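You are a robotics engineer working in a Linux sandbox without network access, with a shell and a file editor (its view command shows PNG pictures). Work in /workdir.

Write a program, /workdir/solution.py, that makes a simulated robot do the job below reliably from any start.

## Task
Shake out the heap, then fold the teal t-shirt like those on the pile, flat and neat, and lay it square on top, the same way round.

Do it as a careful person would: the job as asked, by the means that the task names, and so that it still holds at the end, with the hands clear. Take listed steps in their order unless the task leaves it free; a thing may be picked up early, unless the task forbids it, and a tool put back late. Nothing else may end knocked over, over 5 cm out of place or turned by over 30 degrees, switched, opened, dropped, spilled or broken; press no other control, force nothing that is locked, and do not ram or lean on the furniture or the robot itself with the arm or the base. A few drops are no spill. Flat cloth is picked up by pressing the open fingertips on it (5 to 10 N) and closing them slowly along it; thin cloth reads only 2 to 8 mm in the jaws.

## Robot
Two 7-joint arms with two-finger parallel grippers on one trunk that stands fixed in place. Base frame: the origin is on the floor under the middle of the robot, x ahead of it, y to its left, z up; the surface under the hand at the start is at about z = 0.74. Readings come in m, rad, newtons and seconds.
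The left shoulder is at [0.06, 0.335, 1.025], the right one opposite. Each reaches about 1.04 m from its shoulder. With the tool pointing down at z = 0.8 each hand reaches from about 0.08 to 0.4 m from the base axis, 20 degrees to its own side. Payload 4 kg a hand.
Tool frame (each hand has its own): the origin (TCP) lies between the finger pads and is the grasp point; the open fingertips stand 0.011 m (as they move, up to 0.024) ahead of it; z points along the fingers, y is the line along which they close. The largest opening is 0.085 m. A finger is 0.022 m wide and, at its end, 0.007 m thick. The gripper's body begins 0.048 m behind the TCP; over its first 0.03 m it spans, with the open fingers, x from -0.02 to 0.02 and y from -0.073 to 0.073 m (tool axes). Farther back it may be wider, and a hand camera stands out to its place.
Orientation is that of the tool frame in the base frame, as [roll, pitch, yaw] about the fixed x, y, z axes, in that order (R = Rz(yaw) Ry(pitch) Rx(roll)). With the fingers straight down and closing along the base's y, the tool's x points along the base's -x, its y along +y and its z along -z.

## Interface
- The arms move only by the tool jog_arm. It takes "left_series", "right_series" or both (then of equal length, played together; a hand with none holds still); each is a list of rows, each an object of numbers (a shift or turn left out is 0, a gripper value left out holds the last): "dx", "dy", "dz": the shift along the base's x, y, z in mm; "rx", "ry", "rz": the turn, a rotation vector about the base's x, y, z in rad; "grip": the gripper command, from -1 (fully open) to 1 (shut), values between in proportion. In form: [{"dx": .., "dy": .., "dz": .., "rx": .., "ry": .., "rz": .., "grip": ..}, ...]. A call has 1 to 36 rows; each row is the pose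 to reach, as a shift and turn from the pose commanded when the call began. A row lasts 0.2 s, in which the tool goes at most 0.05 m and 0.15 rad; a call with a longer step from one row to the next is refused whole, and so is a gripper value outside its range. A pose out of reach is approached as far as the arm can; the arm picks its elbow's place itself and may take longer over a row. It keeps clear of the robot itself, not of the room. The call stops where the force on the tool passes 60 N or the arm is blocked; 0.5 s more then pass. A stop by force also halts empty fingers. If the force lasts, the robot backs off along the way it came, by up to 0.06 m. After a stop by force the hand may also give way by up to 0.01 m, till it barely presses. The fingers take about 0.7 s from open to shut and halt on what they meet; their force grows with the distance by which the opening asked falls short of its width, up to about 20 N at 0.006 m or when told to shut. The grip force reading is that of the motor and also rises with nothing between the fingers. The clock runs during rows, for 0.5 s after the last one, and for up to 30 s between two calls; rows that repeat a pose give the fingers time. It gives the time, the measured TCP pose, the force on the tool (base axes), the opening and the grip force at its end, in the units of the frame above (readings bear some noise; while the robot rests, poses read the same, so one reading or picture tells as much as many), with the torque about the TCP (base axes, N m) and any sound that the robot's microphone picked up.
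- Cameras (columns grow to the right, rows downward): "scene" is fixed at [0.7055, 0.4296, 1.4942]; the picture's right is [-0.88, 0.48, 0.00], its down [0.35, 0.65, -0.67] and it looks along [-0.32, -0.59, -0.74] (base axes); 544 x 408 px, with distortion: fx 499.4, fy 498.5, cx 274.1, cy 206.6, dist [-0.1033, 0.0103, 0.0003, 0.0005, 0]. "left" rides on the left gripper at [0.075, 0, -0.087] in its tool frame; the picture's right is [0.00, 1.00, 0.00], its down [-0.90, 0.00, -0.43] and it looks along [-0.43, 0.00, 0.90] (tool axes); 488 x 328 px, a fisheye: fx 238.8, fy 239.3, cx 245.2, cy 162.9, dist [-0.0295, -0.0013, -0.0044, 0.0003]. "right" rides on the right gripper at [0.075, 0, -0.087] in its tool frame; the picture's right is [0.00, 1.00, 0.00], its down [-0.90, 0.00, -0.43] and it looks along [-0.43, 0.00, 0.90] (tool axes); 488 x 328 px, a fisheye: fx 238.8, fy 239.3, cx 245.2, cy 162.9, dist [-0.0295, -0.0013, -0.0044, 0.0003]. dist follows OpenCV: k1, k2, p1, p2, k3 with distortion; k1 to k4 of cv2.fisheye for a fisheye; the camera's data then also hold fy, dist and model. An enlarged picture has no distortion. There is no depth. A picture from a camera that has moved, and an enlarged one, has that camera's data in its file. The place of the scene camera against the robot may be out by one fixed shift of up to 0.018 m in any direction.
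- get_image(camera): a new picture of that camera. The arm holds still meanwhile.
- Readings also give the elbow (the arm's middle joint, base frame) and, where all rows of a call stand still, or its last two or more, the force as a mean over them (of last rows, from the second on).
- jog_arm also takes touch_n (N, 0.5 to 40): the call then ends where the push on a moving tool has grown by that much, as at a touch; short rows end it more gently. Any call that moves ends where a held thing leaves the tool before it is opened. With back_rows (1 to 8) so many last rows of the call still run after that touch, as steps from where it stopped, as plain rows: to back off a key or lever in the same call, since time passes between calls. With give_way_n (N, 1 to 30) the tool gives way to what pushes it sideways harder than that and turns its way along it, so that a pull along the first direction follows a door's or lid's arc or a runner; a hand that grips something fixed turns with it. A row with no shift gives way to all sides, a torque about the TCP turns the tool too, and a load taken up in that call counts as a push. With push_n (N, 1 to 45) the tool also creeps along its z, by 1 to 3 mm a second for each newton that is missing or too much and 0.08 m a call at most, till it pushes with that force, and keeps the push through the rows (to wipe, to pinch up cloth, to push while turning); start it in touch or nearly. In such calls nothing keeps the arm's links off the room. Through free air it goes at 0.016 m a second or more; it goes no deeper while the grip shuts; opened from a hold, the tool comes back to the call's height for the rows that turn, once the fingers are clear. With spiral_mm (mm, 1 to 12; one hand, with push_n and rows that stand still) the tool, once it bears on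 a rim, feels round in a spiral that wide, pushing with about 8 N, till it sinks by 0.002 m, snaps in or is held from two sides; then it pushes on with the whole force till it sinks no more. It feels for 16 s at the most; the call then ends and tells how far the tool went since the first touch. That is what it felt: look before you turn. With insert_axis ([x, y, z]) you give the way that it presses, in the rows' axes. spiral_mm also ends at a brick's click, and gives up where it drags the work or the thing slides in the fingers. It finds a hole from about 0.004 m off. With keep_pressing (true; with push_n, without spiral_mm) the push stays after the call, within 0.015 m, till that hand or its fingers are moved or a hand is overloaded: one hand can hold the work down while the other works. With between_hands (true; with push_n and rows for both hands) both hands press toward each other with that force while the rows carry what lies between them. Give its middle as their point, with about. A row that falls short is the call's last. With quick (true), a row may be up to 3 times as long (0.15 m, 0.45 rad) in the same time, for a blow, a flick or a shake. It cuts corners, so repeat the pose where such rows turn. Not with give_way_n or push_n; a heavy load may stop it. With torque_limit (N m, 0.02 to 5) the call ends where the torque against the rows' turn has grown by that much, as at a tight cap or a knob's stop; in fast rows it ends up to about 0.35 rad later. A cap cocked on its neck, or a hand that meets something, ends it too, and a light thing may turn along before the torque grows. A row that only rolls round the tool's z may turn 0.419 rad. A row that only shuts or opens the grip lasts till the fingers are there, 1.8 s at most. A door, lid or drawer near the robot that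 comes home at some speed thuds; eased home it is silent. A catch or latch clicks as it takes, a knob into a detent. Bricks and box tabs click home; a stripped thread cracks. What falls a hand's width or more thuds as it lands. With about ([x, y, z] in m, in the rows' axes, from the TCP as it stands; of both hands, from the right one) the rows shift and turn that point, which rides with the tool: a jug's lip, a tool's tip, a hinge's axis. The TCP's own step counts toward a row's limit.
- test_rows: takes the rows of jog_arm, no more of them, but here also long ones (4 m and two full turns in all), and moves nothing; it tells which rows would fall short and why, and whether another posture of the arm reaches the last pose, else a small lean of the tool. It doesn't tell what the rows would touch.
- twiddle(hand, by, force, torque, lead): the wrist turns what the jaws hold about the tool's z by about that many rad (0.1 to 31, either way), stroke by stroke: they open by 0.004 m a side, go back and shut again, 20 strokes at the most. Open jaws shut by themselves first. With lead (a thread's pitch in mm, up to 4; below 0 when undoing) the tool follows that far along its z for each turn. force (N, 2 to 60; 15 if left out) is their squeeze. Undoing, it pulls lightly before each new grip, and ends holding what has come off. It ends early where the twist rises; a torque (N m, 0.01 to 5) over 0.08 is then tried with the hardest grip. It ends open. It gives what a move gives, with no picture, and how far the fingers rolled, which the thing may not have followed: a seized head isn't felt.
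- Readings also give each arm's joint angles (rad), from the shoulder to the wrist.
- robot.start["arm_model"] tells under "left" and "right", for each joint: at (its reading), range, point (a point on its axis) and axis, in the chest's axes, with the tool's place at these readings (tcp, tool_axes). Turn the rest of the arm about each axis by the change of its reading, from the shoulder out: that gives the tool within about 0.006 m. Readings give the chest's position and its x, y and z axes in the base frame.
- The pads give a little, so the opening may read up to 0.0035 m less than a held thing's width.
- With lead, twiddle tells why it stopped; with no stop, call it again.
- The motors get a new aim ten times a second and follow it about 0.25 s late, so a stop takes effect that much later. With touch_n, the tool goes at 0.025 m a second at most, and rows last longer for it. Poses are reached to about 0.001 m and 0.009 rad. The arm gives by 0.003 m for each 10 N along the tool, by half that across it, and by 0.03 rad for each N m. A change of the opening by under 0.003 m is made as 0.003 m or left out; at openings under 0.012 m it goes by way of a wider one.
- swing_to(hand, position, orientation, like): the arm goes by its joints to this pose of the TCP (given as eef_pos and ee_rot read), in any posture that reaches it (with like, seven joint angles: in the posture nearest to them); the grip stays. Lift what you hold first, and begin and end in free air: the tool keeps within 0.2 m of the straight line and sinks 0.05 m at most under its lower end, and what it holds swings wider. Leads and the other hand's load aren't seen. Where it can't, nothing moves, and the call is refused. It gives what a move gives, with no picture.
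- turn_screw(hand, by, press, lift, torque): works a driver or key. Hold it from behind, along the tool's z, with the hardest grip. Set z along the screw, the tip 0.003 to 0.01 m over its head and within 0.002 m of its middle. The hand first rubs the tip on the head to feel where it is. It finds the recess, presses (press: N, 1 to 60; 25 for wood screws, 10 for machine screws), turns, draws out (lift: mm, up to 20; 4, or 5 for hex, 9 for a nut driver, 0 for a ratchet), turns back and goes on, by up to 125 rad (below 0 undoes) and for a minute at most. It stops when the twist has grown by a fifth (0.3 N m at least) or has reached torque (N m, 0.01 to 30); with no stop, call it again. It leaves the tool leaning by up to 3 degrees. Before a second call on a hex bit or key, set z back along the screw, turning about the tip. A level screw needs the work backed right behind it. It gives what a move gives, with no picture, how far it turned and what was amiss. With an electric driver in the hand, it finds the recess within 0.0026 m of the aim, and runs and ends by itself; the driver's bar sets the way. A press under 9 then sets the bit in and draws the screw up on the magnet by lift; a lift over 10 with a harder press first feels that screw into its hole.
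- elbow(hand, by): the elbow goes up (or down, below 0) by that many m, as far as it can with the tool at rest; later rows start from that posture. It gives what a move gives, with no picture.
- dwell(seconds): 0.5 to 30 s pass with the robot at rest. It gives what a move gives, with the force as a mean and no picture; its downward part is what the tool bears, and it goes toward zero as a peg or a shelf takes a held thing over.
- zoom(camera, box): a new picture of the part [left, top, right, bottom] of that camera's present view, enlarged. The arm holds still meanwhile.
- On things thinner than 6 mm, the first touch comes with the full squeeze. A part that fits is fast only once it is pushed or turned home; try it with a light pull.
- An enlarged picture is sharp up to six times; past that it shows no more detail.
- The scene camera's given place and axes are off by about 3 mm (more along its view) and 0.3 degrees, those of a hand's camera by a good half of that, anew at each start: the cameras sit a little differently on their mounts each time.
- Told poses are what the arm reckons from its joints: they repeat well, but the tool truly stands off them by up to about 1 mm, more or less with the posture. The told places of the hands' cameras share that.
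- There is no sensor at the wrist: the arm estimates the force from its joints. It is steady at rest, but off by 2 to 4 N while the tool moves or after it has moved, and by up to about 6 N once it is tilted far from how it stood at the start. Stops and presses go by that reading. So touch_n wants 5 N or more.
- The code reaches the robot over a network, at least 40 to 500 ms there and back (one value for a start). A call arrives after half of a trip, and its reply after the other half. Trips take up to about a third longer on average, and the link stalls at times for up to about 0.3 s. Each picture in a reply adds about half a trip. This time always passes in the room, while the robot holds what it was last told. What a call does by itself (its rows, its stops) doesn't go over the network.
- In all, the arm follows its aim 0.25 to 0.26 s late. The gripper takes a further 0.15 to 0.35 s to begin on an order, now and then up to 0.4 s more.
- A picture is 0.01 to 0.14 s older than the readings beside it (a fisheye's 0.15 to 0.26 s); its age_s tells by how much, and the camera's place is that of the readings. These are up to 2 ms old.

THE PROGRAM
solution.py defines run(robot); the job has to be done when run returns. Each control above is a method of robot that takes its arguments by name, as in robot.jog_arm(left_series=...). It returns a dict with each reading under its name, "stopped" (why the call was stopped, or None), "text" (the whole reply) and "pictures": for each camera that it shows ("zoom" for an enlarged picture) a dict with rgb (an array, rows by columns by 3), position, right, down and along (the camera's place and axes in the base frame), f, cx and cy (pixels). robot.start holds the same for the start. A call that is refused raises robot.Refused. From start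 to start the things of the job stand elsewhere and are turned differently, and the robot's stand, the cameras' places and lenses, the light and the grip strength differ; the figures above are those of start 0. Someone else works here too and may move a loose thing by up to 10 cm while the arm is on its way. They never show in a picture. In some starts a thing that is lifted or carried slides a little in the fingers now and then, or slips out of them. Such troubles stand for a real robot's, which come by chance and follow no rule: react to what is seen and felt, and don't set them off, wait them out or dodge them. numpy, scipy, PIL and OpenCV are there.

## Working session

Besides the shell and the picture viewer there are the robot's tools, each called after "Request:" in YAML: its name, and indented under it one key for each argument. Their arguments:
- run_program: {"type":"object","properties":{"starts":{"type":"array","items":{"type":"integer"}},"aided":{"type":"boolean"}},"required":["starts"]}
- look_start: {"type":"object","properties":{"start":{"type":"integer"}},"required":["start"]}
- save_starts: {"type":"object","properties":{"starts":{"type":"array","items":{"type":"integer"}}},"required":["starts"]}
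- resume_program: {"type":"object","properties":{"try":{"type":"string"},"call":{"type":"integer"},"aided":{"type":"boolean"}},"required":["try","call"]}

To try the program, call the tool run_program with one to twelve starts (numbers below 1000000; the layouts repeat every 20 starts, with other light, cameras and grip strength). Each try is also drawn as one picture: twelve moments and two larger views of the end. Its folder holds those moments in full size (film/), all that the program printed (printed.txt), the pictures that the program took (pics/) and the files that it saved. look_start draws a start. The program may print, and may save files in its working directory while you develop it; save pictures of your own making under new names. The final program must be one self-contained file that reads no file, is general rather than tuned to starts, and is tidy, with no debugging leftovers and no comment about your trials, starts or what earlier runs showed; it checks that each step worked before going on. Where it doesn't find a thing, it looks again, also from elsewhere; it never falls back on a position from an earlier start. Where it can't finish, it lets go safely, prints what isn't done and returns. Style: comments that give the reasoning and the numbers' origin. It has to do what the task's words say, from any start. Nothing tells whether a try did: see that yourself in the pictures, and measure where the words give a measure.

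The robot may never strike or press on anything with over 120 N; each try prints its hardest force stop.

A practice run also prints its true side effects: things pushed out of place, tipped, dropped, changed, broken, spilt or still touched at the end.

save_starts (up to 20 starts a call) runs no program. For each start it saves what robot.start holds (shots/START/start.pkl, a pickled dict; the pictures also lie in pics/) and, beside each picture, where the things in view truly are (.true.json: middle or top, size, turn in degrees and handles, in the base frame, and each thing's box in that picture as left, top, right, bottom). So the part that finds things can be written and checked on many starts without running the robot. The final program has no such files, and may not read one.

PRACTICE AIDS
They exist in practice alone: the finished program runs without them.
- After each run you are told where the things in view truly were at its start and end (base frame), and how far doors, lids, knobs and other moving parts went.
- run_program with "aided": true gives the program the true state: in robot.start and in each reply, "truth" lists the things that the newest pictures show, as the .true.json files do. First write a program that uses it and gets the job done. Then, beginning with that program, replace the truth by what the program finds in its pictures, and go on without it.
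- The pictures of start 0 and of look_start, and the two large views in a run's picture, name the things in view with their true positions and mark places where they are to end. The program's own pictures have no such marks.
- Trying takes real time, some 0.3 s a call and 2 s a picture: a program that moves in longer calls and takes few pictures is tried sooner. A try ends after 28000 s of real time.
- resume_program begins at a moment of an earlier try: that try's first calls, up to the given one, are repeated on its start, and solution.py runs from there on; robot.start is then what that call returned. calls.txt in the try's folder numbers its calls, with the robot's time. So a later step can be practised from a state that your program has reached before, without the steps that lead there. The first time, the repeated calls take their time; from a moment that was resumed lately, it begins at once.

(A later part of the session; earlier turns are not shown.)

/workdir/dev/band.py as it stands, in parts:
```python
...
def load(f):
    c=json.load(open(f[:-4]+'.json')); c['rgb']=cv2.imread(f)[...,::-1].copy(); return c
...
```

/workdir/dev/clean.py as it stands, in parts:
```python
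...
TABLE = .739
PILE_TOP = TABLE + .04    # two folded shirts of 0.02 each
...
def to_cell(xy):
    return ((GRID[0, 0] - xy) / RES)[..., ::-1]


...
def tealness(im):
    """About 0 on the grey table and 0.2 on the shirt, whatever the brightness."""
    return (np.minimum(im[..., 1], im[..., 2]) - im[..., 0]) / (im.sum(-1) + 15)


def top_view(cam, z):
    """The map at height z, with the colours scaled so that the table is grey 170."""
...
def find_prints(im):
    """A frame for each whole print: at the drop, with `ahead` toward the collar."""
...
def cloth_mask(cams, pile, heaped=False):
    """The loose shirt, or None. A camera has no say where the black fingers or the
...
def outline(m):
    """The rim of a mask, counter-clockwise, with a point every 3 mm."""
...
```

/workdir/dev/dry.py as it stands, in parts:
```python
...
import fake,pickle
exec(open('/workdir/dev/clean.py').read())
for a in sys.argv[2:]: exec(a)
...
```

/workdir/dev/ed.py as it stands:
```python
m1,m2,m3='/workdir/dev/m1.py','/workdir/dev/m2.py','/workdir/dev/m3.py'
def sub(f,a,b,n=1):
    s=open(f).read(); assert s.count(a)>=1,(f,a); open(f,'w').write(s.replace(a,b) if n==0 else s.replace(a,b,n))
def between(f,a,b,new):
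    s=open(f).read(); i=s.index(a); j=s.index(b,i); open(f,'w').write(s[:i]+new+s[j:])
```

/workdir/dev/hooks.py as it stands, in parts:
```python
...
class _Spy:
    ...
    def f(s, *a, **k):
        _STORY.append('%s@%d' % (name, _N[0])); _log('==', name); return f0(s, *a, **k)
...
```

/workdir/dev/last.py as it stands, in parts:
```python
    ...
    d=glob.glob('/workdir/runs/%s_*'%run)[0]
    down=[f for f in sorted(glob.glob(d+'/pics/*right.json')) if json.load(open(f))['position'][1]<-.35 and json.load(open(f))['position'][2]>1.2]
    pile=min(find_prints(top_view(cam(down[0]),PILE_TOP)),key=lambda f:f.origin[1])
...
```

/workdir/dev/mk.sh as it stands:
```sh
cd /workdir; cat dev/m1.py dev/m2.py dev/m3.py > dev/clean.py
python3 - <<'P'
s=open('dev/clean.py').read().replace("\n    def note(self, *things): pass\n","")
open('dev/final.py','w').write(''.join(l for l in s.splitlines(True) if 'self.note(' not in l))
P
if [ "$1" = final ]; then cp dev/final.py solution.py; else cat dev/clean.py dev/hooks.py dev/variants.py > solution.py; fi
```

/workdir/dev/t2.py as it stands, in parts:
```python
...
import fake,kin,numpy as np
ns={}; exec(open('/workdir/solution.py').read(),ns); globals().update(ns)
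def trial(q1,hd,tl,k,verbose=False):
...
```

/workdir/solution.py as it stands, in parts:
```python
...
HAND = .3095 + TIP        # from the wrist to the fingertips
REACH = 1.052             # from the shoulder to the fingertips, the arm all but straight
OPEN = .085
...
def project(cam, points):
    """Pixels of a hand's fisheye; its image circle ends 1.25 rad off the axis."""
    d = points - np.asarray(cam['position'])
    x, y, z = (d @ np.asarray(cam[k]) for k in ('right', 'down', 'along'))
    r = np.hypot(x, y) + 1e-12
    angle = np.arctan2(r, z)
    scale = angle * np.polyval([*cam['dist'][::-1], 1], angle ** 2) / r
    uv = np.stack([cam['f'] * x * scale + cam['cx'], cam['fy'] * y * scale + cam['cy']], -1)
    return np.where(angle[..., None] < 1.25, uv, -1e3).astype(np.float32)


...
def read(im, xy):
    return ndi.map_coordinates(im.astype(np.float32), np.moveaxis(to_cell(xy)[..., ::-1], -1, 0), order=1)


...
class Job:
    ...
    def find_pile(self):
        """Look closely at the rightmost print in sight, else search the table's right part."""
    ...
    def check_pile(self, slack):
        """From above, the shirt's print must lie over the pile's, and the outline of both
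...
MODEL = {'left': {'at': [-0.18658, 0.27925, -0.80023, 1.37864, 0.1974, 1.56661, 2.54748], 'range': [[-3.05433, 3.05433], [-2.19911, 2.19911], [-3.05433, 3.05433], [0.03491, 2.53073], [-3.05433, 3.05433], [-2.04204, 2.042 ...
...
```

```bash
cd /workdir; python3 - <<'P'
exec(open('/workdir/dev/ed.py').read())
sub(m1,"REACH = 1.052             # from the shoulder to the fingertips, the arm all but straight","REACH = 1.06              # from the shoulder to the fingertips; the straight arm is 0.007 longer")
P
sh dev/mk.sh final; awk 'length>120' solution.py; python3 /tmp/rep.py | cut -c1-250; cat > /tmp/chk2.py <<'P'
import glob,json,re,sys,cv2
exec(open('/workdir/solution.py').read())
def cam(f):
    c=json.load(open(f)); c['rgb']=cv2.imread(f.replace('.json','.png'))[...,::-1].copy(); return c
for d in sorted(glob.glob('/workdir/runs/028_*')):
    fs=sorted(glob.glob(d+'/pics/*right.json')); down=[f for f in fs if json.load(open(f))['position'][1]<-.35 and json.load(open(f))['position'][2]>1.2]
    for f0,f1 in zip(down,down[1:]):
        if fs.index(f1)-fs.index(f0)!=1: continue
        j=Job.__new__(Job); j.cams=[]; j.look_down=lambda xy:cam(f0); j.find_pile(); j.look_down=lambda xy:cam(f1); print(d[-3:],end=' ')
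        try: j.check_pile(0)
        except Miss as e: print('     ',e)
P
python3 /tmp/chk2.py; cd /tmp/w; python3 /workdir/dev/dry.py uft | grep "SHORT\|MISS\|start\|Error" | tr '\n' ';'; cd /workdir; diff dev/final_v28.py solution.py
```

```text
left {'tip': array([0.41724712, 0.16157271, 0.739     ]), 'head': np.float64(-38.71897279212895), 'tilt': 0, 'roll': None, 'deeper': array([ 0.01560447, -0.01251002,  0.        ])} (np.float64(0.2058087450295524), np.float64(0.6593026887550237)) 0.0
(np.float64(0.22224002141154897), np.float64(0.6707050199402877))
(np.float64(0.18937746864755584), np.float64(0.6479003575697598))
right {'tip': array([ 0.424, -0.31 ,  0.739]), 'head': np.float64(58.78648604867475), 'tilt': 0, 'roll': None, 'deeper': array([0.00959739, 0.0175468 , 0.        ])} (np.float64(0.07816997496414643), np.float64(0.20528201689649916)) 0.0
(np.float64(0.06471907012937218), np.float64(0.22008313709484384))
(np.float64(0.0916208797989207), np.float64(0.1904808966981545))
201 on the pile: 0.375 by 0.294 m, from 0.160 left to 0.134 right, the print 0.026 m and 5 degrees off
      the shirt does not lie square on the pile
201 on the pile: 0.369 by 0.284 m, from 0.139 left to 0.145 right, the print 0.010 m and -4 degrees off
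202 on the pile: 0.374 by 0.274 m, from 0.142 left to 0.132 right, the print 0.015 m and 3 degrees off
203 on the pile: 0.369 by 0.282 m, from 0.141 left to 0.140 right, the print 0.004 m and -6 degrees off
204 on the pile: 0.368 by 0.272 m, from 0.137 left to 0.135 right, the print 0.013 m and 1 degrees off
205 on the pile: 0.357 by 0.289 m, from 0.142 left to 0.146 right, the print 0.009 m and 3 degrees off
206 on the pile: 0.378 by 0.283 m, from 0.136 left to 0.147 right, the print 0.003 m and 4 degrees off
207 on the pile: 0.363 by 0.278 m, from 0.137 left to 0.141 right, the print 0.008 m and 4 degrees off
208 on the pile: 0.357 by 0.272 m, from 0.134 left to 0.138 right, the print 0.011 m and -1 degrees off
208 on the pile: 0.360 by 0.278 m, from 0.140 left to 0.139 right, the print 0.003 m and -5 degrees off
209 on the pile: 0.373 by 0.276 m, from 0.139 left to 0.136 right, the print 0.017 m and 1 degrees off
210 on the pile: 0.373 by 0.289 m, from 0.156 left to 0.133 right, the print 0.011 m and 3 degrees off
211 on the pile: 0.357 by 0.302 m, from 0.150 left to 0.152 right, the print 0.014 m and 1 degrees off
      the shirt sticks out beyond the pile
211 on the pile: 0.370 by 0.295 m, from 0.146 left to 0.149 right, the print 0.011 m and 2 degrees off
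212 on the pile: 0.367 by 0.303 m, from 0.169 left to 0.134 right, the print 0.009 m and -1 degrees off
      the shirt sticks out beyond the pile
212 on the pile: 0.366 by 0.299 m, from 0.165 left to 0.134 right, the print 0.015 m and 4 degrees off
      the shirt sticks out beyond the pile
212 on the pile: 0.362 by 0.285 m, from 0.152 left to 0.133 right, the print 0.003 m and 2 degrees off
     start 0.337 0.0 0.0;     start 0.338 0.0 0.0;     start 0.338 17.0 0.034;     start 0.338 0.0 0.0;     start 0.338 0.0 0.0;   MISS the side did not stay folded in;   MISS the side did not stay folded in;27a28
> REACH = 1.06              # from the shoulder to the fingertips; the straight arm is 0.007 longer
617,618c618,620
< # out by a further 0.02, which makes the packet as long as those on the pile.
< CROSS_LINE = .322
---
> # out by a further 0.02, which makes the packet as long as those on the pile. The drop
> # then lies TO_DROP from where the fingers take the fold.
> CROSS_LINE, TO_DROP = .315, .112
625a628
>         self.untidy = None      # the map of what stands out from the pile without this shirt
668c671,672
<             found = find_prints(top_view(self.look_down(xy), PILE_TOP))
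---
>             cam = self.look_down(xy)
>             found = find_prints(top_view(cam, PILE_TOP))
670a675
>                 self.untidy = ndi.binary_dilation(self.like_pile(cam) & ~fill(rectangle(self.pile, .008)), iterations=4)
675a681,694
>     def like_pile(self, cam):
>         """The map of what is at least half as teal as the pile, at the height of a shirt laid on it."""
>         teal = tealness(top_view(cam, PILE_TOP + .008))
>         return teal > np.median(teal[fill(rectangle(self.pile, 0))]) / 2
> 
>     def off_pile(self, m, xy):
>         """The spot, or else the nearest one on the cloth, where no finger can catch the
>         pile and drag it: open, the fingers take 0.063 each way at the pile's height."""
>         keep_out = fill(rectangle(self.pile, .07))
>         if read(keep_out, xy[None]) < .5:
>             return xy
>         free = GRID[ndi.binary_erosion(m, iterations=6) & ~keep_out]
>         return free[best(free, -length(free - xy))]
> 
685a705
>             xy = self.off_pile(m, xy)
776c796
<         spots = {h: corner_spot(m, corners[h], out, SIDE[h] * side) for h in HANDS}
---
>         spots = {h: self.off_pile(m, corner_spot(m, corners[h], out, SIDE[h] * side)) for h in HANDS}
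923a944,947
>     def beyond_reach(self):
>         """How far the left hand falls short of hanging the packet over the pile's collar end."""
>         return length(np.r_[self.pile.at(COLLAR + .025, HALF - .05), PILE_TOP + .35] - SHOULDER[L]) - REACH
> 
932c956,959
<         b = [1, -1] * (sides(m, frame, .05) - .043)
---
>         self.find_pile()
>         # For a far pile the hands hold nearer to the ends, as long as a whole finger
>         # is on the cloth. The left arm gains three quarters of that in reach.
>         b = [1, -1] * (sides(m, frame, .05) - np.clip(.043 - self.beyond_reach() / .75, .018, .043))
936,939c963,966
<                  if length(f.origin - grip.at(-NEAR, 0)) < .06]
<         # On the pile the drop is 0.115 from the fold. Laying adds an error of its own, hence the margin.
<         to_drop = np.mean(drops or [-NEAR])
<         if abs(to_drop + NEAR - .001) > TOLERANCE - .007 + 2 * slack:
---
>                  if length(f.origin - grip.at(TO_DROP, 0)) < .06]
>         to_drop = np.mean(drops or [TO_DROP])
>         # Laying it down adds an error of its own, some 7 mm.
>         if abs(to_drop - TO_DROP) > TOLERANCE - .007 + 2 * slack:
941d967
<         self.find_pile()
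950,953c976,981
<         # The packet slides back by 0.018 as it is laid, and its roll is thicker than the
<         # pile's, so it aims 0.023 on. An error in its length is shared between both ends.
<         # The left hand's lean pushes it 1.5 degrees to the right.
<         goal = Frame(self.pile.at(NEAR + .023 - .7 * (to_drop + NEAR), 0), unit(self.pile.yaw + 1.5))
---
>         # The grip is 0.014 inside the fold and the packet slides back as it is laid, so it
>         # aims 0.025 on. An error in its length is shared between both ends. Half the
>         # tolerance may go to reach that the wide hold hasn't made up for.
>         nearer = np.clip(self.beyond_reach() - .018, 0, TOLERANCE / 2)
>         # The left hand's lean pushes the packet 1.5 degrees to the right.
>         goal = Frame(self.pile.at(NEAR + .025 - .7 * (to_drop - TO_DROP) - nearer, 0), unit(self.pile.yaw + 1.5))
958c986,987
<             return {L: at(left, left[2], head, tilt), R: at(right, right[2], way, 0, yaw - 90 - way), 'far': .724}
---
>             return {L: at(left, left[2], head, tilt), R: at(right, right[2], way, 0, yaw - 90 - way),
>                     'far': REACH - HAND + .004}
963,966c992,996
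<         # The left fingertips reach 1.052. For a pile beyond that the packet hangs askew,
<         # its lower end swung outward (the cloth sags back by a third of that), and is
<         # turned so that it still unrolls square.
<         for skew in range(22):
---
>         # If that is still too far, the hands stay aside and the packet hangs askew: each
>         # degree swings its lower end outward by 2 mm, until at 18 a shoulder would roll
>         # under. It is turned by as much, so that it still unrolls square.
>         for aside in np.arange(0, .15, .002):
>             skew = min(aside / .002, 18)
969,970c999,1000
<             left = np.r_[goal.at(size + .012, span / 2) - .68 * size * sin * along, PILE_TOP + .018 + size * cos]
<             if length(left - SHOULDER[L]) < 1.052:
---
>             left = np.r_[goal.at(size + .012, span / 2) - aside * along, PILE_TOP + .018 + size * cos]
>             if length(left - SHOULDER[L]) < REACH:
989,990c1019
<         teal = tealness(top_view(self.cams[0], PILE_TOP + .008))
<         found = blobs(teal > np.median(teal[fill(rectangle(self.pile, 0))]) / 2, .003)
---
>         found = blobs(self.like_pile(self.cams[0]), .003)
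993c1022,1023
<         a, b = self.pile.local(outline(found[0]))
---
>         c = outline(found[0])
>         a, b = self.pile.local(c[read(self.untidy, c) < .5])
```

```bash
cd /workdir; cp solution.py dev/final_v29.py; grep -c "note\|MODEL" solution.py; tail -28 solution.py
```

```text
0
def run(robot):
    job = Job(robot)
    # An outline that is nothing like a shirt can leave a measure with no points to go by.
    trouble = Miss, robot.Refused, ValueError, IndexError
    for attempt in range(4):
        try:
            if job.on_pile:
                job.take_back()
            m, frame = job.spread()
            for hand in R, L:
                m = job.fold_side(m, frame, hand)
            job.fold_over(m)
            # Once two attempts are spent, a fold isn't undone for what is within the measure's error.
            slack = .004 * max(attempt - 1, 0)
            job.lay_on_pile(*job.take_packet(job.look(), slack))
            job.check_pile(slack)
            print('done: the shirt lies folded on the pile')
            return
        except trouble as problem:
            print('attempt %d: %s' % (attempt + 1, problem))
        try:
            job.put_down()
        except trouble as problem:
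            print('while letting go:', problem)
        # An attempt with all its turns lasts 900 s, so this ends the job within some 40 minutes.
        if job.arms.last['clock'] > 1600:
            break
    print('not done: the shirt does not lie neatly folded on the pile')
```

Request:
run_program:
  starts: [213,214,215,216,217,218,219,220,228,230,231,232]

```text
start 213: the program ran to its end; ended at 1727 s after 470 calls; force stops 0; side effects: none; picture: runs/035_start213/film.png
truly, at the start (base frame, m): teal t-shirt middle [0.506, -0.135, 0.793], its own corners (two of the hem, then the upper outer ends) [[0.426, -0.105, 0.742], [0.454, -0.119, 0.742], [0.409, -0.216, 0.751], [0.429, -0.183, 0.748]], the middle of its top edge [0.535, -0.127, 0.836], 11% lying open
truly, at the end (base frame, m): teal t-shirt middle [0.429, -0.117, 0.747], its own corners (two of the hem, then the upper outer ends) [[0.775, 0.121, 0.742], [0.761, -0.357, 0.744], [0.283, -0.356, 0.774], [0.224, 0.129, 0.77]], the middle of its top edge [0.34, -0.125, 0.746], 76% lying open; folded t-shirt middle [0.425, -0.579, 0.769], turned -93.0 degrees; folded t-shirt middle [0.439, -0.58, 0.749], turned -94.0 degrees
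shaking out anew: the fingers got no cloth
attempt 1: a move ended early: out of reach
attempt 2: the shirt did not come to lie flat
attempt 3: the shirt did not come to lie flat
not done: the shirt does not lie neatly folded on the pile

start 214: the program ran to its end; ended at 342 s after 83 calls; force stops 0; side effects: none; picture: runs/035_start214/film.png
truly, at the start (base frame, m): teal t-shirt middle [0.498, -0.122, 0.78], its own corners (two of the hem, then the upper outer ends) [[0.372, -0.118, 0.742], [0.519, -0.111, 0.741], [0.4, -0.244, 0.741], [0.42, -0.058, 0.741]], the middle of its top edge [0.633, -0.152, 0.743], 13% lying open
truly, at the end (base frame, m): teal t-shirt middle [0.416, -0.626, 0.795], its own corners (two of the hem, then the upper outer ends) [[0.535, -0.586, 0.789], [0.52, -0.634, 0.803], [0.5, -0.61, 0.812], [0.465, -0.59, 0.788]], the middle of its top edge [0.591, -0.607, 0.781], 25% lying open
on the pile: 0.364 by 0.269 m, from 0.132 left to 0.137 right, the print 0.011 m and 1 degrees off
done: the shirt lies folded on the pile

start 215: the program ran to its end; ended at 1098 s after 279 calls; force stops 0; side effects: none; picture: runs/035_start215/film.png
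truly, at the start (base frame, m): teal t-shirt middle [0.494, -0.145, 0.793], its own corners (two of the hem, then the upper outer ends) [[0.574, -0.175, 0.742], [0.546, -0.16, 0.742], [0.591, -0.064, 0.751], [0.571, -0.097, 0.748]], the middle of its top edge [0.465, -0.153, 0.836], 11% lying open
truly, at the end (base frame, m): teal t-shirt middle [0.453, -0.523, 0.794], its own corners (two of the hem, then the upper outer ends) [[0.572, -0.476, 0.786], [0.578, -0.558, 0.786], [0.526, -0.565, 0.802], [0.485, -0.45, 0.8]], the middle of its top edge [0.621, -0.474, 0.788], 27% lying open
attempt 1: the sides were not folded in evenly
shaking out anew: the shirt slipped out of the fingers
on the pile: 0.355 by 0.278 m, from 0.138 left to 0.140 right, the print 0.016 m and 1 degrees off
done: the shirt lies folded on the pile

start 216: the program ran to its end; ended at 1100 s after 259 calls; force stops 0; side effects: none; picture: runs/035_start216/film.png
truly, at the start (base frame, m): teal t-shirt middle [0.494, -0.145, 0.793], its own corners (two of the hem, then the upper outer ends) [[0.574, -0.175, 0.742], [0.546, -0.16, 0.742], [0.591, -0.064, 0.751], [0.571, -0.097, 0.748]], the middle of its top edge [0.465, -0.153, 0.836], 11% lying open
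truly, at the end (base frame, m): teal t-shirt middle [0.436, -0.619, 0.793], its own corners (two of the hem, then the upper outer ends) [[0.548, -0.568, 0.798], [0.571, -0.647, 0.797], [0.512, -0.693, 0.789], [0.526, -0.571, 0.796]], the middle of its top edge [0.601, -0.582, 0.781], 27% lying open
on the pile: 0.362 by 0.299 m, from 0.147 left to 0.153 right, the print 0.013 m and 0 degrees off
attempt 1: the shirt sticks out beyond the pile
shaking out anew: the shirt did not come loose
on the pile: 0.358 by 0.281 m, from 0.148 left to 0.133 right, the print 0.012 m and -2 degrees off
done: the shirt lies folded on the pile

start 217: the program ran to its end; ended at 467 s after 107 calls; force stops 0; side effects: none; picture: runs/035_start217/film.png
truly, at the start (base frame, m): teal t-shirt middle [0.498, -0.122, 0.78], its own corners (two of the hem, then the upper outer ends) [[0.372, -0.118, 0.742], [0.519, -0.111, 0.741], [0.4, -0.244, 0.741], [0.42, -0.058, 0.741]], the middle of its top edge [0.633, -0.152, 0.743], 13% lying open
truly, at the end (base frame, m): teal t-shirt middle [0.447, -0.629, 0.793], its own corners (two of the hem, then the upper outer ends) [[0.563, -0.596, 0.79], [0.57, -0.679, 0.794], [0.555, -0.621, 0.791], [0.513, -0.548, 0.793]], the middle of its top edge [0.617, -0.589, 0.781], 27% lying open
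on the pile: 0.363 by 0.288 m, from 0.143 left to 0.145 right, the print 0.008 m and 2 degrees off
done: the shirt lies folded on the pile

start 218: the program ran to its end; ended at 707 s after 157 calls; force stops 0; side effects: none; picture: runs/035_start218/film.png
truly, at the start (base frame, m): teal t-shirt middle [0.502, -0.158, 0.781], its own corners (two of the hem, then the upper outer ends) [[0.628, -0.162, 0.742], [0.481, -0.169, 0.741], [0.6, -0.036, 0.741], [0.58, -0.222, 0.741]], the middle of its top edge [0.367, -0.128, 0.743], 13% lying open
truly, at the end (base frame, m): teal t-shirt middle [0.431, -0.644, 0.794], its own corners (two of the hem, then the upper outer ends) [[0.52, -0.609, 0.79], [0.548, -0.688, 0.792], [0.52, -0.646, 0.795], [0.479, -0.599, 0.795]], the middle of its top edge [0.616, -0.613, 0.781], 28% lying open
on the pile: 0.377 by 0.279 m, from 0.134 left to 0.145 right, the print 0.011 m and 1 degrees off
done: the shirt lies folded on the pile

start 219: the program ran to its end; ended at 1011 s after 245 calls; force stops 0; side effects: none; picture: runs/035_start219/film.png
truly, at the start (base frame, m): teal t-shirt middle [0.498, -0.122, 0.78], its own corners (two of the hem, then the upper outer ends) [[0.372, -0.118, 0.742], [0.519, -0.111, 0.741], [0.4, -0.244, 0.741], [0.419, -0.058, 0.741]], the middle of its top edge [0.633, -0.152, 0.743], 13% lying open
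truly, at the end (base frame, m): teal t-shirt middle [0.419, -0.624, 0.793], its own corners (two of the hem, then the upper outer ends) [[0.523, -0.598, 0.787], [0.531, -0.66, 0.784], [0.533, -0.604, 0.79], [0.484, -0.529, 0.791]], the middle of its top edge [0.594, -0.596, 0.781], 28% lying open
on the pile: 0.353 by 0.297 m, from 0.135 left to 0.162 right, the print 0.001 m and -5 degrees off
attempt 1: the shirt sticks out beyond the pile
on the pile: 0.371 by 0.293 m, from 0.145 left to 0.148 right, the print 0.015 m and 1 degrees off
done: the shirt lies folded on the pile

start 220: the program ran to its end; ended at 610 s after 154 calls; force stops 0; side effects: none; picture: runs/035_start220/film.png
truly, at the start (base frame, m): teal t-shirt middle [0.494, -0.145, 0.793], its own corners (two of the hem, then the upper outer ends) [[0.574, -0.175, 0.742], [0.546, -0.16, 0.742], [0.591, -0.064, 0.751], [0.571, -0.097, 0.748]], the middle of its top edge [0.465, -0.153, 0.836], 11% lying open
truly, at the end (base frame, m): teal t-shirt middle [0.446, -0.606, 0.794], its own corners (two of the hem, then the upper outer ends) [[0.563, -0.581, 0.792], [0.58, -0.653, 0.797], [0.554, -0.601, 0.792], [0.489, -0.475, 0.789]], the middle of its top edge [0.613, -0.598, 0.781], 25% lying open
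on the pile: 0.343 by 0.277 m, from 0.137 left to 0.140 right, the print 0.006 m and 1 degrees off
done: the shirt lies folded on the pile

start 228: the program ran to its end; ended at 640 s after 163 calls; force stops 0; side effects: none; picture: runs/035_start228/film.png
truly, at the start (base frame, m): teal t-shirt middle [0.494, -0.145, 0.793], its own corners (two of the hem, then the upper outer ends) [[0.574, -0.175, 0.742], [0.546, -0.16, 0.742], [0.591, -0.064, 0.751], [0.571, -0.097, 0.748]], the middle of its top edge [0.465, -0.153, 0.836], 11% lying open; folded t-shirt middle [0.461, -0.512, 0.769], turned -73.0 degrees; folded t-shirt middle [0.471, -0.508, 0.749], turned -75.0 degrees
truly, at the end (base frame, m): teal t-shirt middle [0.442, -0.514, 0.794], its own corners (two of the hem, then the upper outer ends) [[0.539, -0.466, 0.788], [0.571, -0.536, 0.785], [0.556, -0.553, 0.803], [0.427, -0.505, 0.792]], the middle of its top edge [0.616, -0.44, 0.781], 28% lying open
on the pile: 0.364 by 0.287 m, from 0.142 left to 0.146 right, the print 0.002 m and 6 degrees off
done: the shirt lies folded on the pile

start 230: the program ran to its end; ended at 2039 s after 531 calls; force stops 0; side effects: none; picture: runs/035_start230/film.png
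truly, at the start (base frame, m): teal t-shirt middle [0.498, -0.122, 0.78], its own corners (two of the hem, then the upper outer ends) [[0.372, -0.118, 0.742], [0.519, -0.111, 0.741], [0.4, -0.244, 0.741], [0.42, -0.058, 0.741]], the middle of its top edge [0.633, -0.152, 0.743], 13% lying open
truly, at the end (base frame, m): teal t-shirt middle [0.437, -0.637, 0.793], its own corners (two of the hem, then the upper outer ends) [[0.579, -0.608, 0.795], [0.558, -0.741, 0.792], [0.498, -0.747, 0.789], [0.491, -0.634, 0.784]], the middle of its top edge [0.605, -0.633, 0.783], 27% lying open
on the pile: 0.354 by 0.317 m, from 0.177 left to 0.141 right, the print 0.006 m and 2 degrees off
attempt 1: the shirt sticks out beyond the pile
shaking out anew: the shirt did not come loose
on the pile: 0.364 by 0.295 m, from 0.160 left to 0.135 right, the print 0.014 m and 3 degrees off
attempt 2: the shirt sticks out beyond the pile
shaking out anew: the shirt did not come loose
on the pile: 0.356 by 0.310 m, from 0.162 left to 0.148 right, the print 0.017 m and -0 degrees off
attempt 3: the shirt sticks out beyond the pile
on the pile: 0.353 by 0.305 m, from 0.152 left to 0.153 right, the print 0.013 m and 0 degrees off
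done: the shirt lies folded on the pile

start 231: the program ran to its end; ended at 640 s after 144 calls; force stops 0; side effects: none; picture: runs/035_start231/film.png
truly, at the start (base frame, m): teal t-shirt middle [0.506, -0.135, 0.793], its own corners (two of the hem, then the upper outer ends) [[0.426, -0.105, 0.742], [0.454, -0.119, 0.742], [0.409, -0.216, 0.751], [0.429, -0.183, 0.748]], the middle of its top edge [0.535, -0.127, 0.836], 11% lying open
truly, at the end (base frame, m): teal t-shirt middle [0.435, -0.651, 0.793], its own corners (two of the hem, then the upper outer ends) [[0.578, -0.6, 0.785], [0.558, -0.736, 0.801], [0.532, -0.635, 0.788], [0.477, -0.634, 0.784]], the middle of its top edge [0.604, -0.625, 0.781], 27% lying open
on the pile: 0.351 by 0.292 m, from 0.146 left to 0.146 right, the print 0.007 m and 1 degrees off
done: the shirt lies folded on the pile

start 232: the program ran to its end; ended at 466 s after 109 calls; force stops 0; side effects: none; picture: runs/035_start232/film.png
truly, at the start (base frame, m): teal t-shirt middle [0.494, -0.145, 0.793], its own corners (two of the hem, then the upper outer ends) [[0.574, -0.175, 0.742], [0.546, -0.16, 0.742], [0.591, -0.064, 0.751], [0.571, -0.097, 0.748]], the middle of its top edge [0.465, -0.153, 0.836], 11% lying open
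truly, at the end (base frame, m): teal t-shirt middle [0.438, -0.649, 0.794], its own corners (two of the hem, then the upper outer ends) [[0.592, -0.635, 0.789], [0.541, -0.74, 0.784], [0.526, -0.643, 0.785], [0.512, -0.611, 0.788]], the middle of its top edge [0.607, -0.697, 0.781], 28% lying open
on the pile: 0.365 by 0.298 m, from 0.155 left to 0.143 right, the print 0.007 m and 2 degrees off
done: the shirt lies folded on the pile
```

```bash
cd /workdir; python3 dev/ends.py 035
```

```text
214 113 pile [ 0.375 -0.63 ] 6 a -129 235 [130 129 127 128 131 131 133 130] [133 132 132 133 137 136 136 136]
215 331 pile [ 0.408 -0.53 ] 9 a -117 238 [132 130 131 133 133 135 139 136] [130 128 129 133 137 140 140 136]
216 184 pile [ 0.388 -0.631] 10 a -114 248 [131 130 129 132 138 141 144 148] [130 131 135 136 137 140 151 152]
216 309 pile [ 0.388 -0.631] 10 a -120 238 [131 132 133 136 138 141 146 148] [130 131 129 130 133 132 133 133]
217 142 pile [ 0.401 -0.637] 10 a -126 237 [130 129 129 132 133 137 142 144] [131 129 128 130 131 136 141 143]
218 199 pile [ 0.398 -0.654] 10 a -133 245 [131 130 129 129 132 133 134 132] [130 129 133 136 139 143 132 133]
219 127 pile [ 0.373 -0.634] 4 a -116 237 [131 130 128 129 134 133 136 133] [132 131 137 143 150 157 162 151]
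219 293 pile [ 0.37  -0.635] 4 a -123 247 [133 134 135 138 141 146 143 138] [131 130 129 132 137 142 147 146]
220 192 pile [ 0.398 -0.609] 4 a -116 228 [131 129 128 127 136 133 134 133] [129 128 127 129 131 134 137 132]
228 204 pile [ 0.406 -0.528] 16 a -127 237 [135 134 135 137 139 142 140 136] [137 138 138 137 144 141 140 132]
230 125 pile [ 0.392 -0.631] -6 a -120 234 [131 135 140 149 158 168 174 175] [129 129 127 133 137 141 136 141]
230 306 pile [ 0.392 -0.631] -6 a -137 226 [131 129 131 135 143 150 158 160] [129 129 127 129 133 133 135 131]
230 425 pile [ 0.392 -0.631] -6 a -130 226 [141 139 143 148 154 160 160 162] [129 129 128 129 133 139 146 144]
230 593 pile [ 0.392 -0.631] -6 a -127 226 [131 131 138 136 138 142 151 152] [129 129 127 132 139 144 152 152]
231 184 pile [ 0.381 -0.658] 2 a -115 235 [132 131 133 138 140 145 146 146] [129 129 128 129 135 142 144 145]
232 143 pile [ 0.399 -0.646] -12 a -136 229 [131 129 134 140 145 152 154 145] [130 130 130 137 138 142 133 133]
```

View /workdir/pics/t.png

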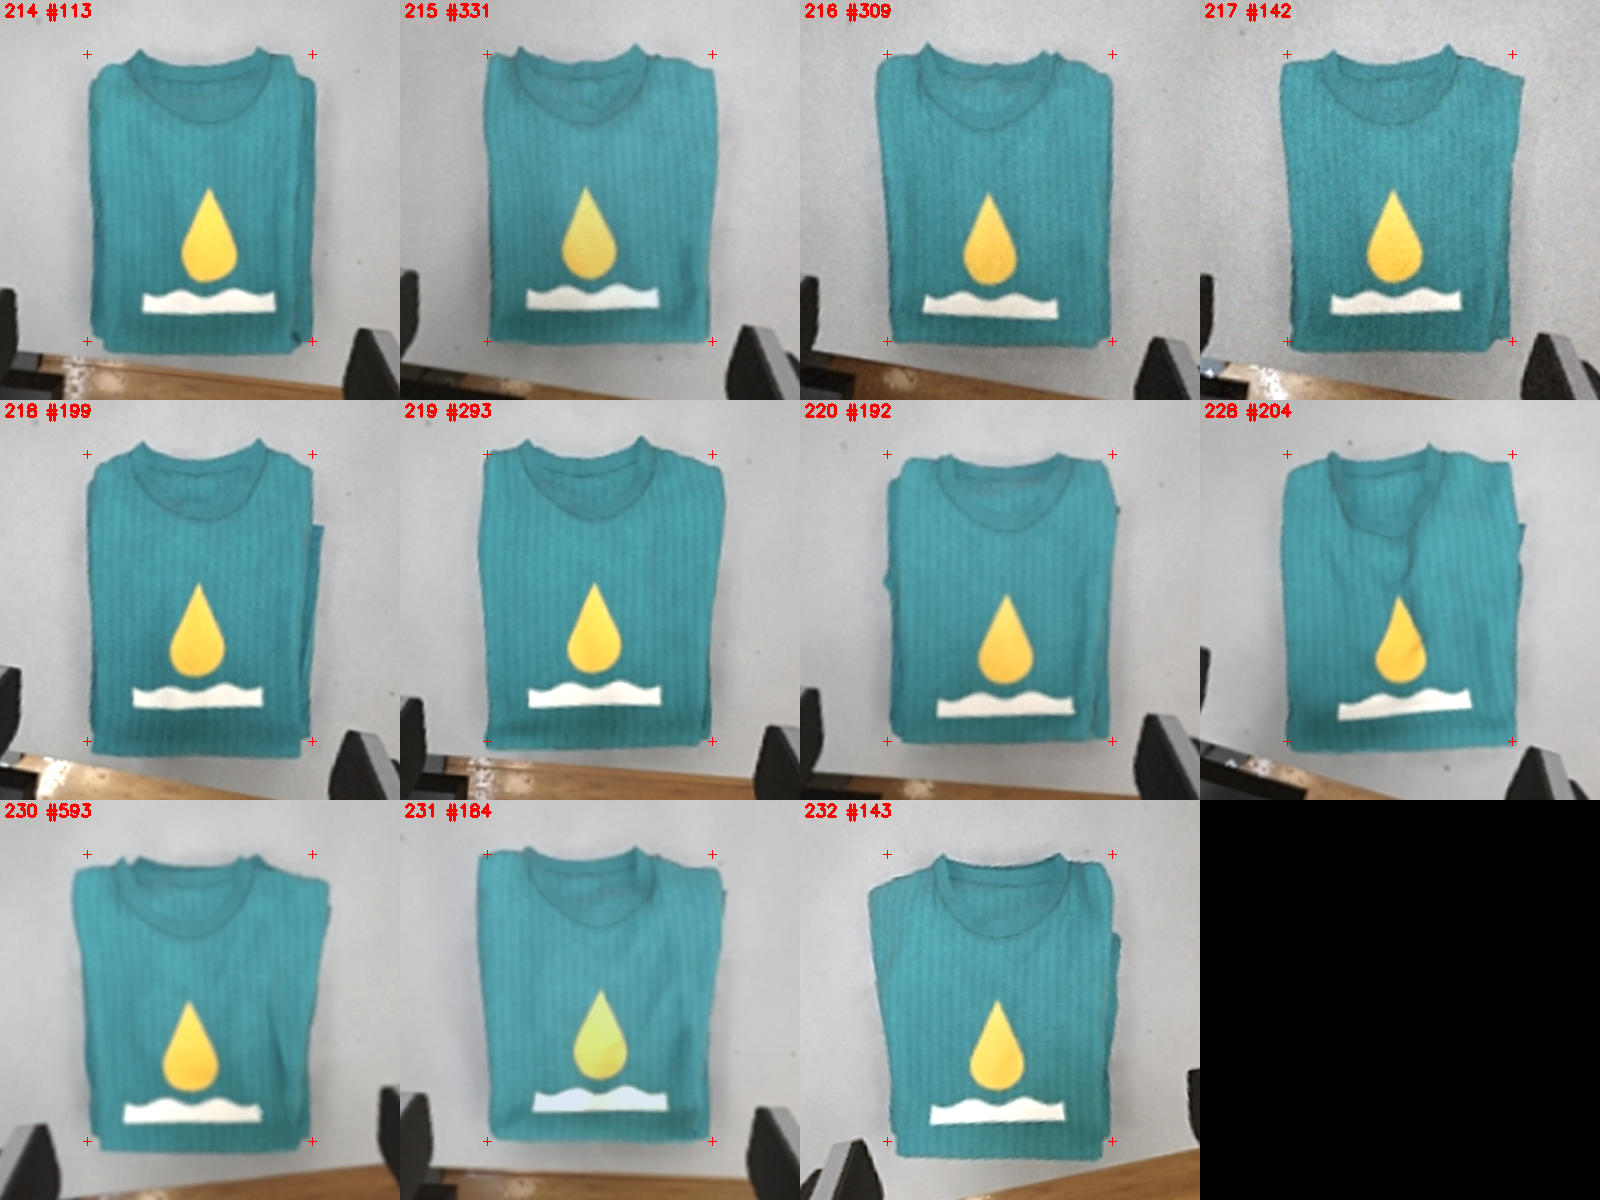

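View /workdir/runs/035_start213/film.png

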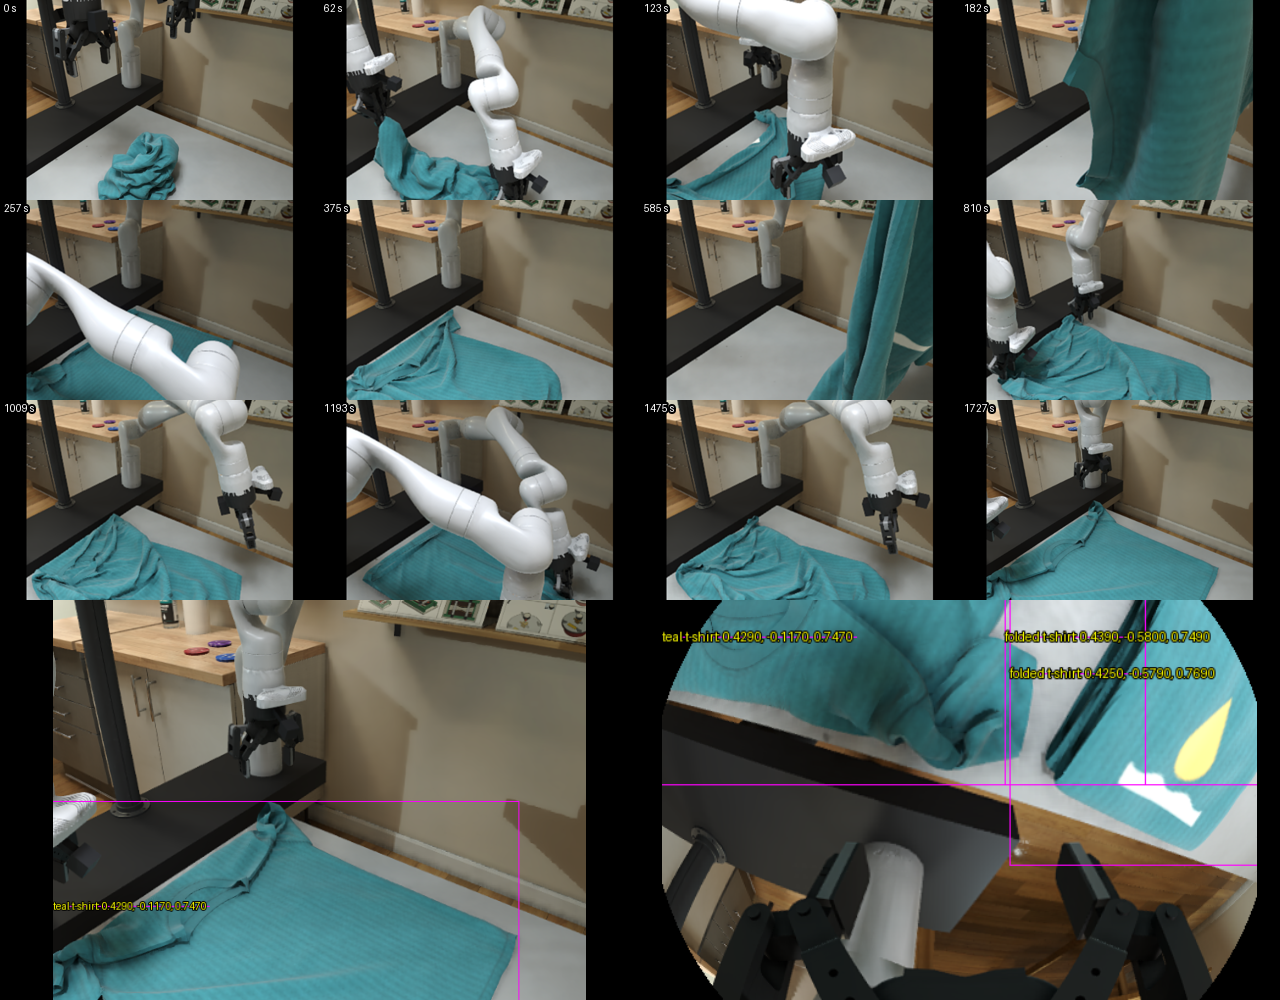

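```bash
cd /workdir; cat > /tmp/h213.py <<'P'
import glob,json,re,sys,cv2
sys.path.insert(0,'/workdir/dev')
exec(open('/workdir/dev/clean.py').read())
def cam(f):
    c=json.load(open(f)); c['rgb']=cv2.imread(f.replace('.json','.png'))[...,::-1].copy(); return c
d='/workdir/runs/035_start213'; ims=[]
fs=sorted(glob.glob(d+'/pics/*right.json'))[1:]
pile=min(find_prints(top_view(cam(fs[1]),PILE_TOP)),key=lambda f:f.origin[1])
for f in fs:
    n=int(f.split('/')[-1][:3]); l=d+'/pics/%03d_left.json'%(n-1)
    if not glob.glob(l): continue
    cams=[cam(l),cam(f)]; m=cloth_mask(cams,pile); v=[top_view(c,TABLE+.004) for c in cams]
    im=np.where((v[1].sum(-1)<150)[...,None]&(tealness(v[1])<.04)[...,None],v[0],v[1]); im=np.clip(im*1.2,0,255).astype(np.uint8).copy()
    cv2.polylines(im,[to_cell(outline(m)).round().astype(np.int32)],True,(255,0,255))
    im=cv2.resize(im[20:480,40:440,::-1],(200,230),interpolation=cv2.INTER_AREA); cv2.putText(im,str(n),(4,16),0,.55,(0,0,255),2); ims.append(im)
while len(ims)%8: ims.append(ims[0]*0)
cv2.imwrite('/workdir/pics/t.png',np.vstack([np.hstack(ims[i:i+8]) for i in range(0,len(ims),8)]))
P
python3 /tmp/h213.py
```

```text
(no output)
```

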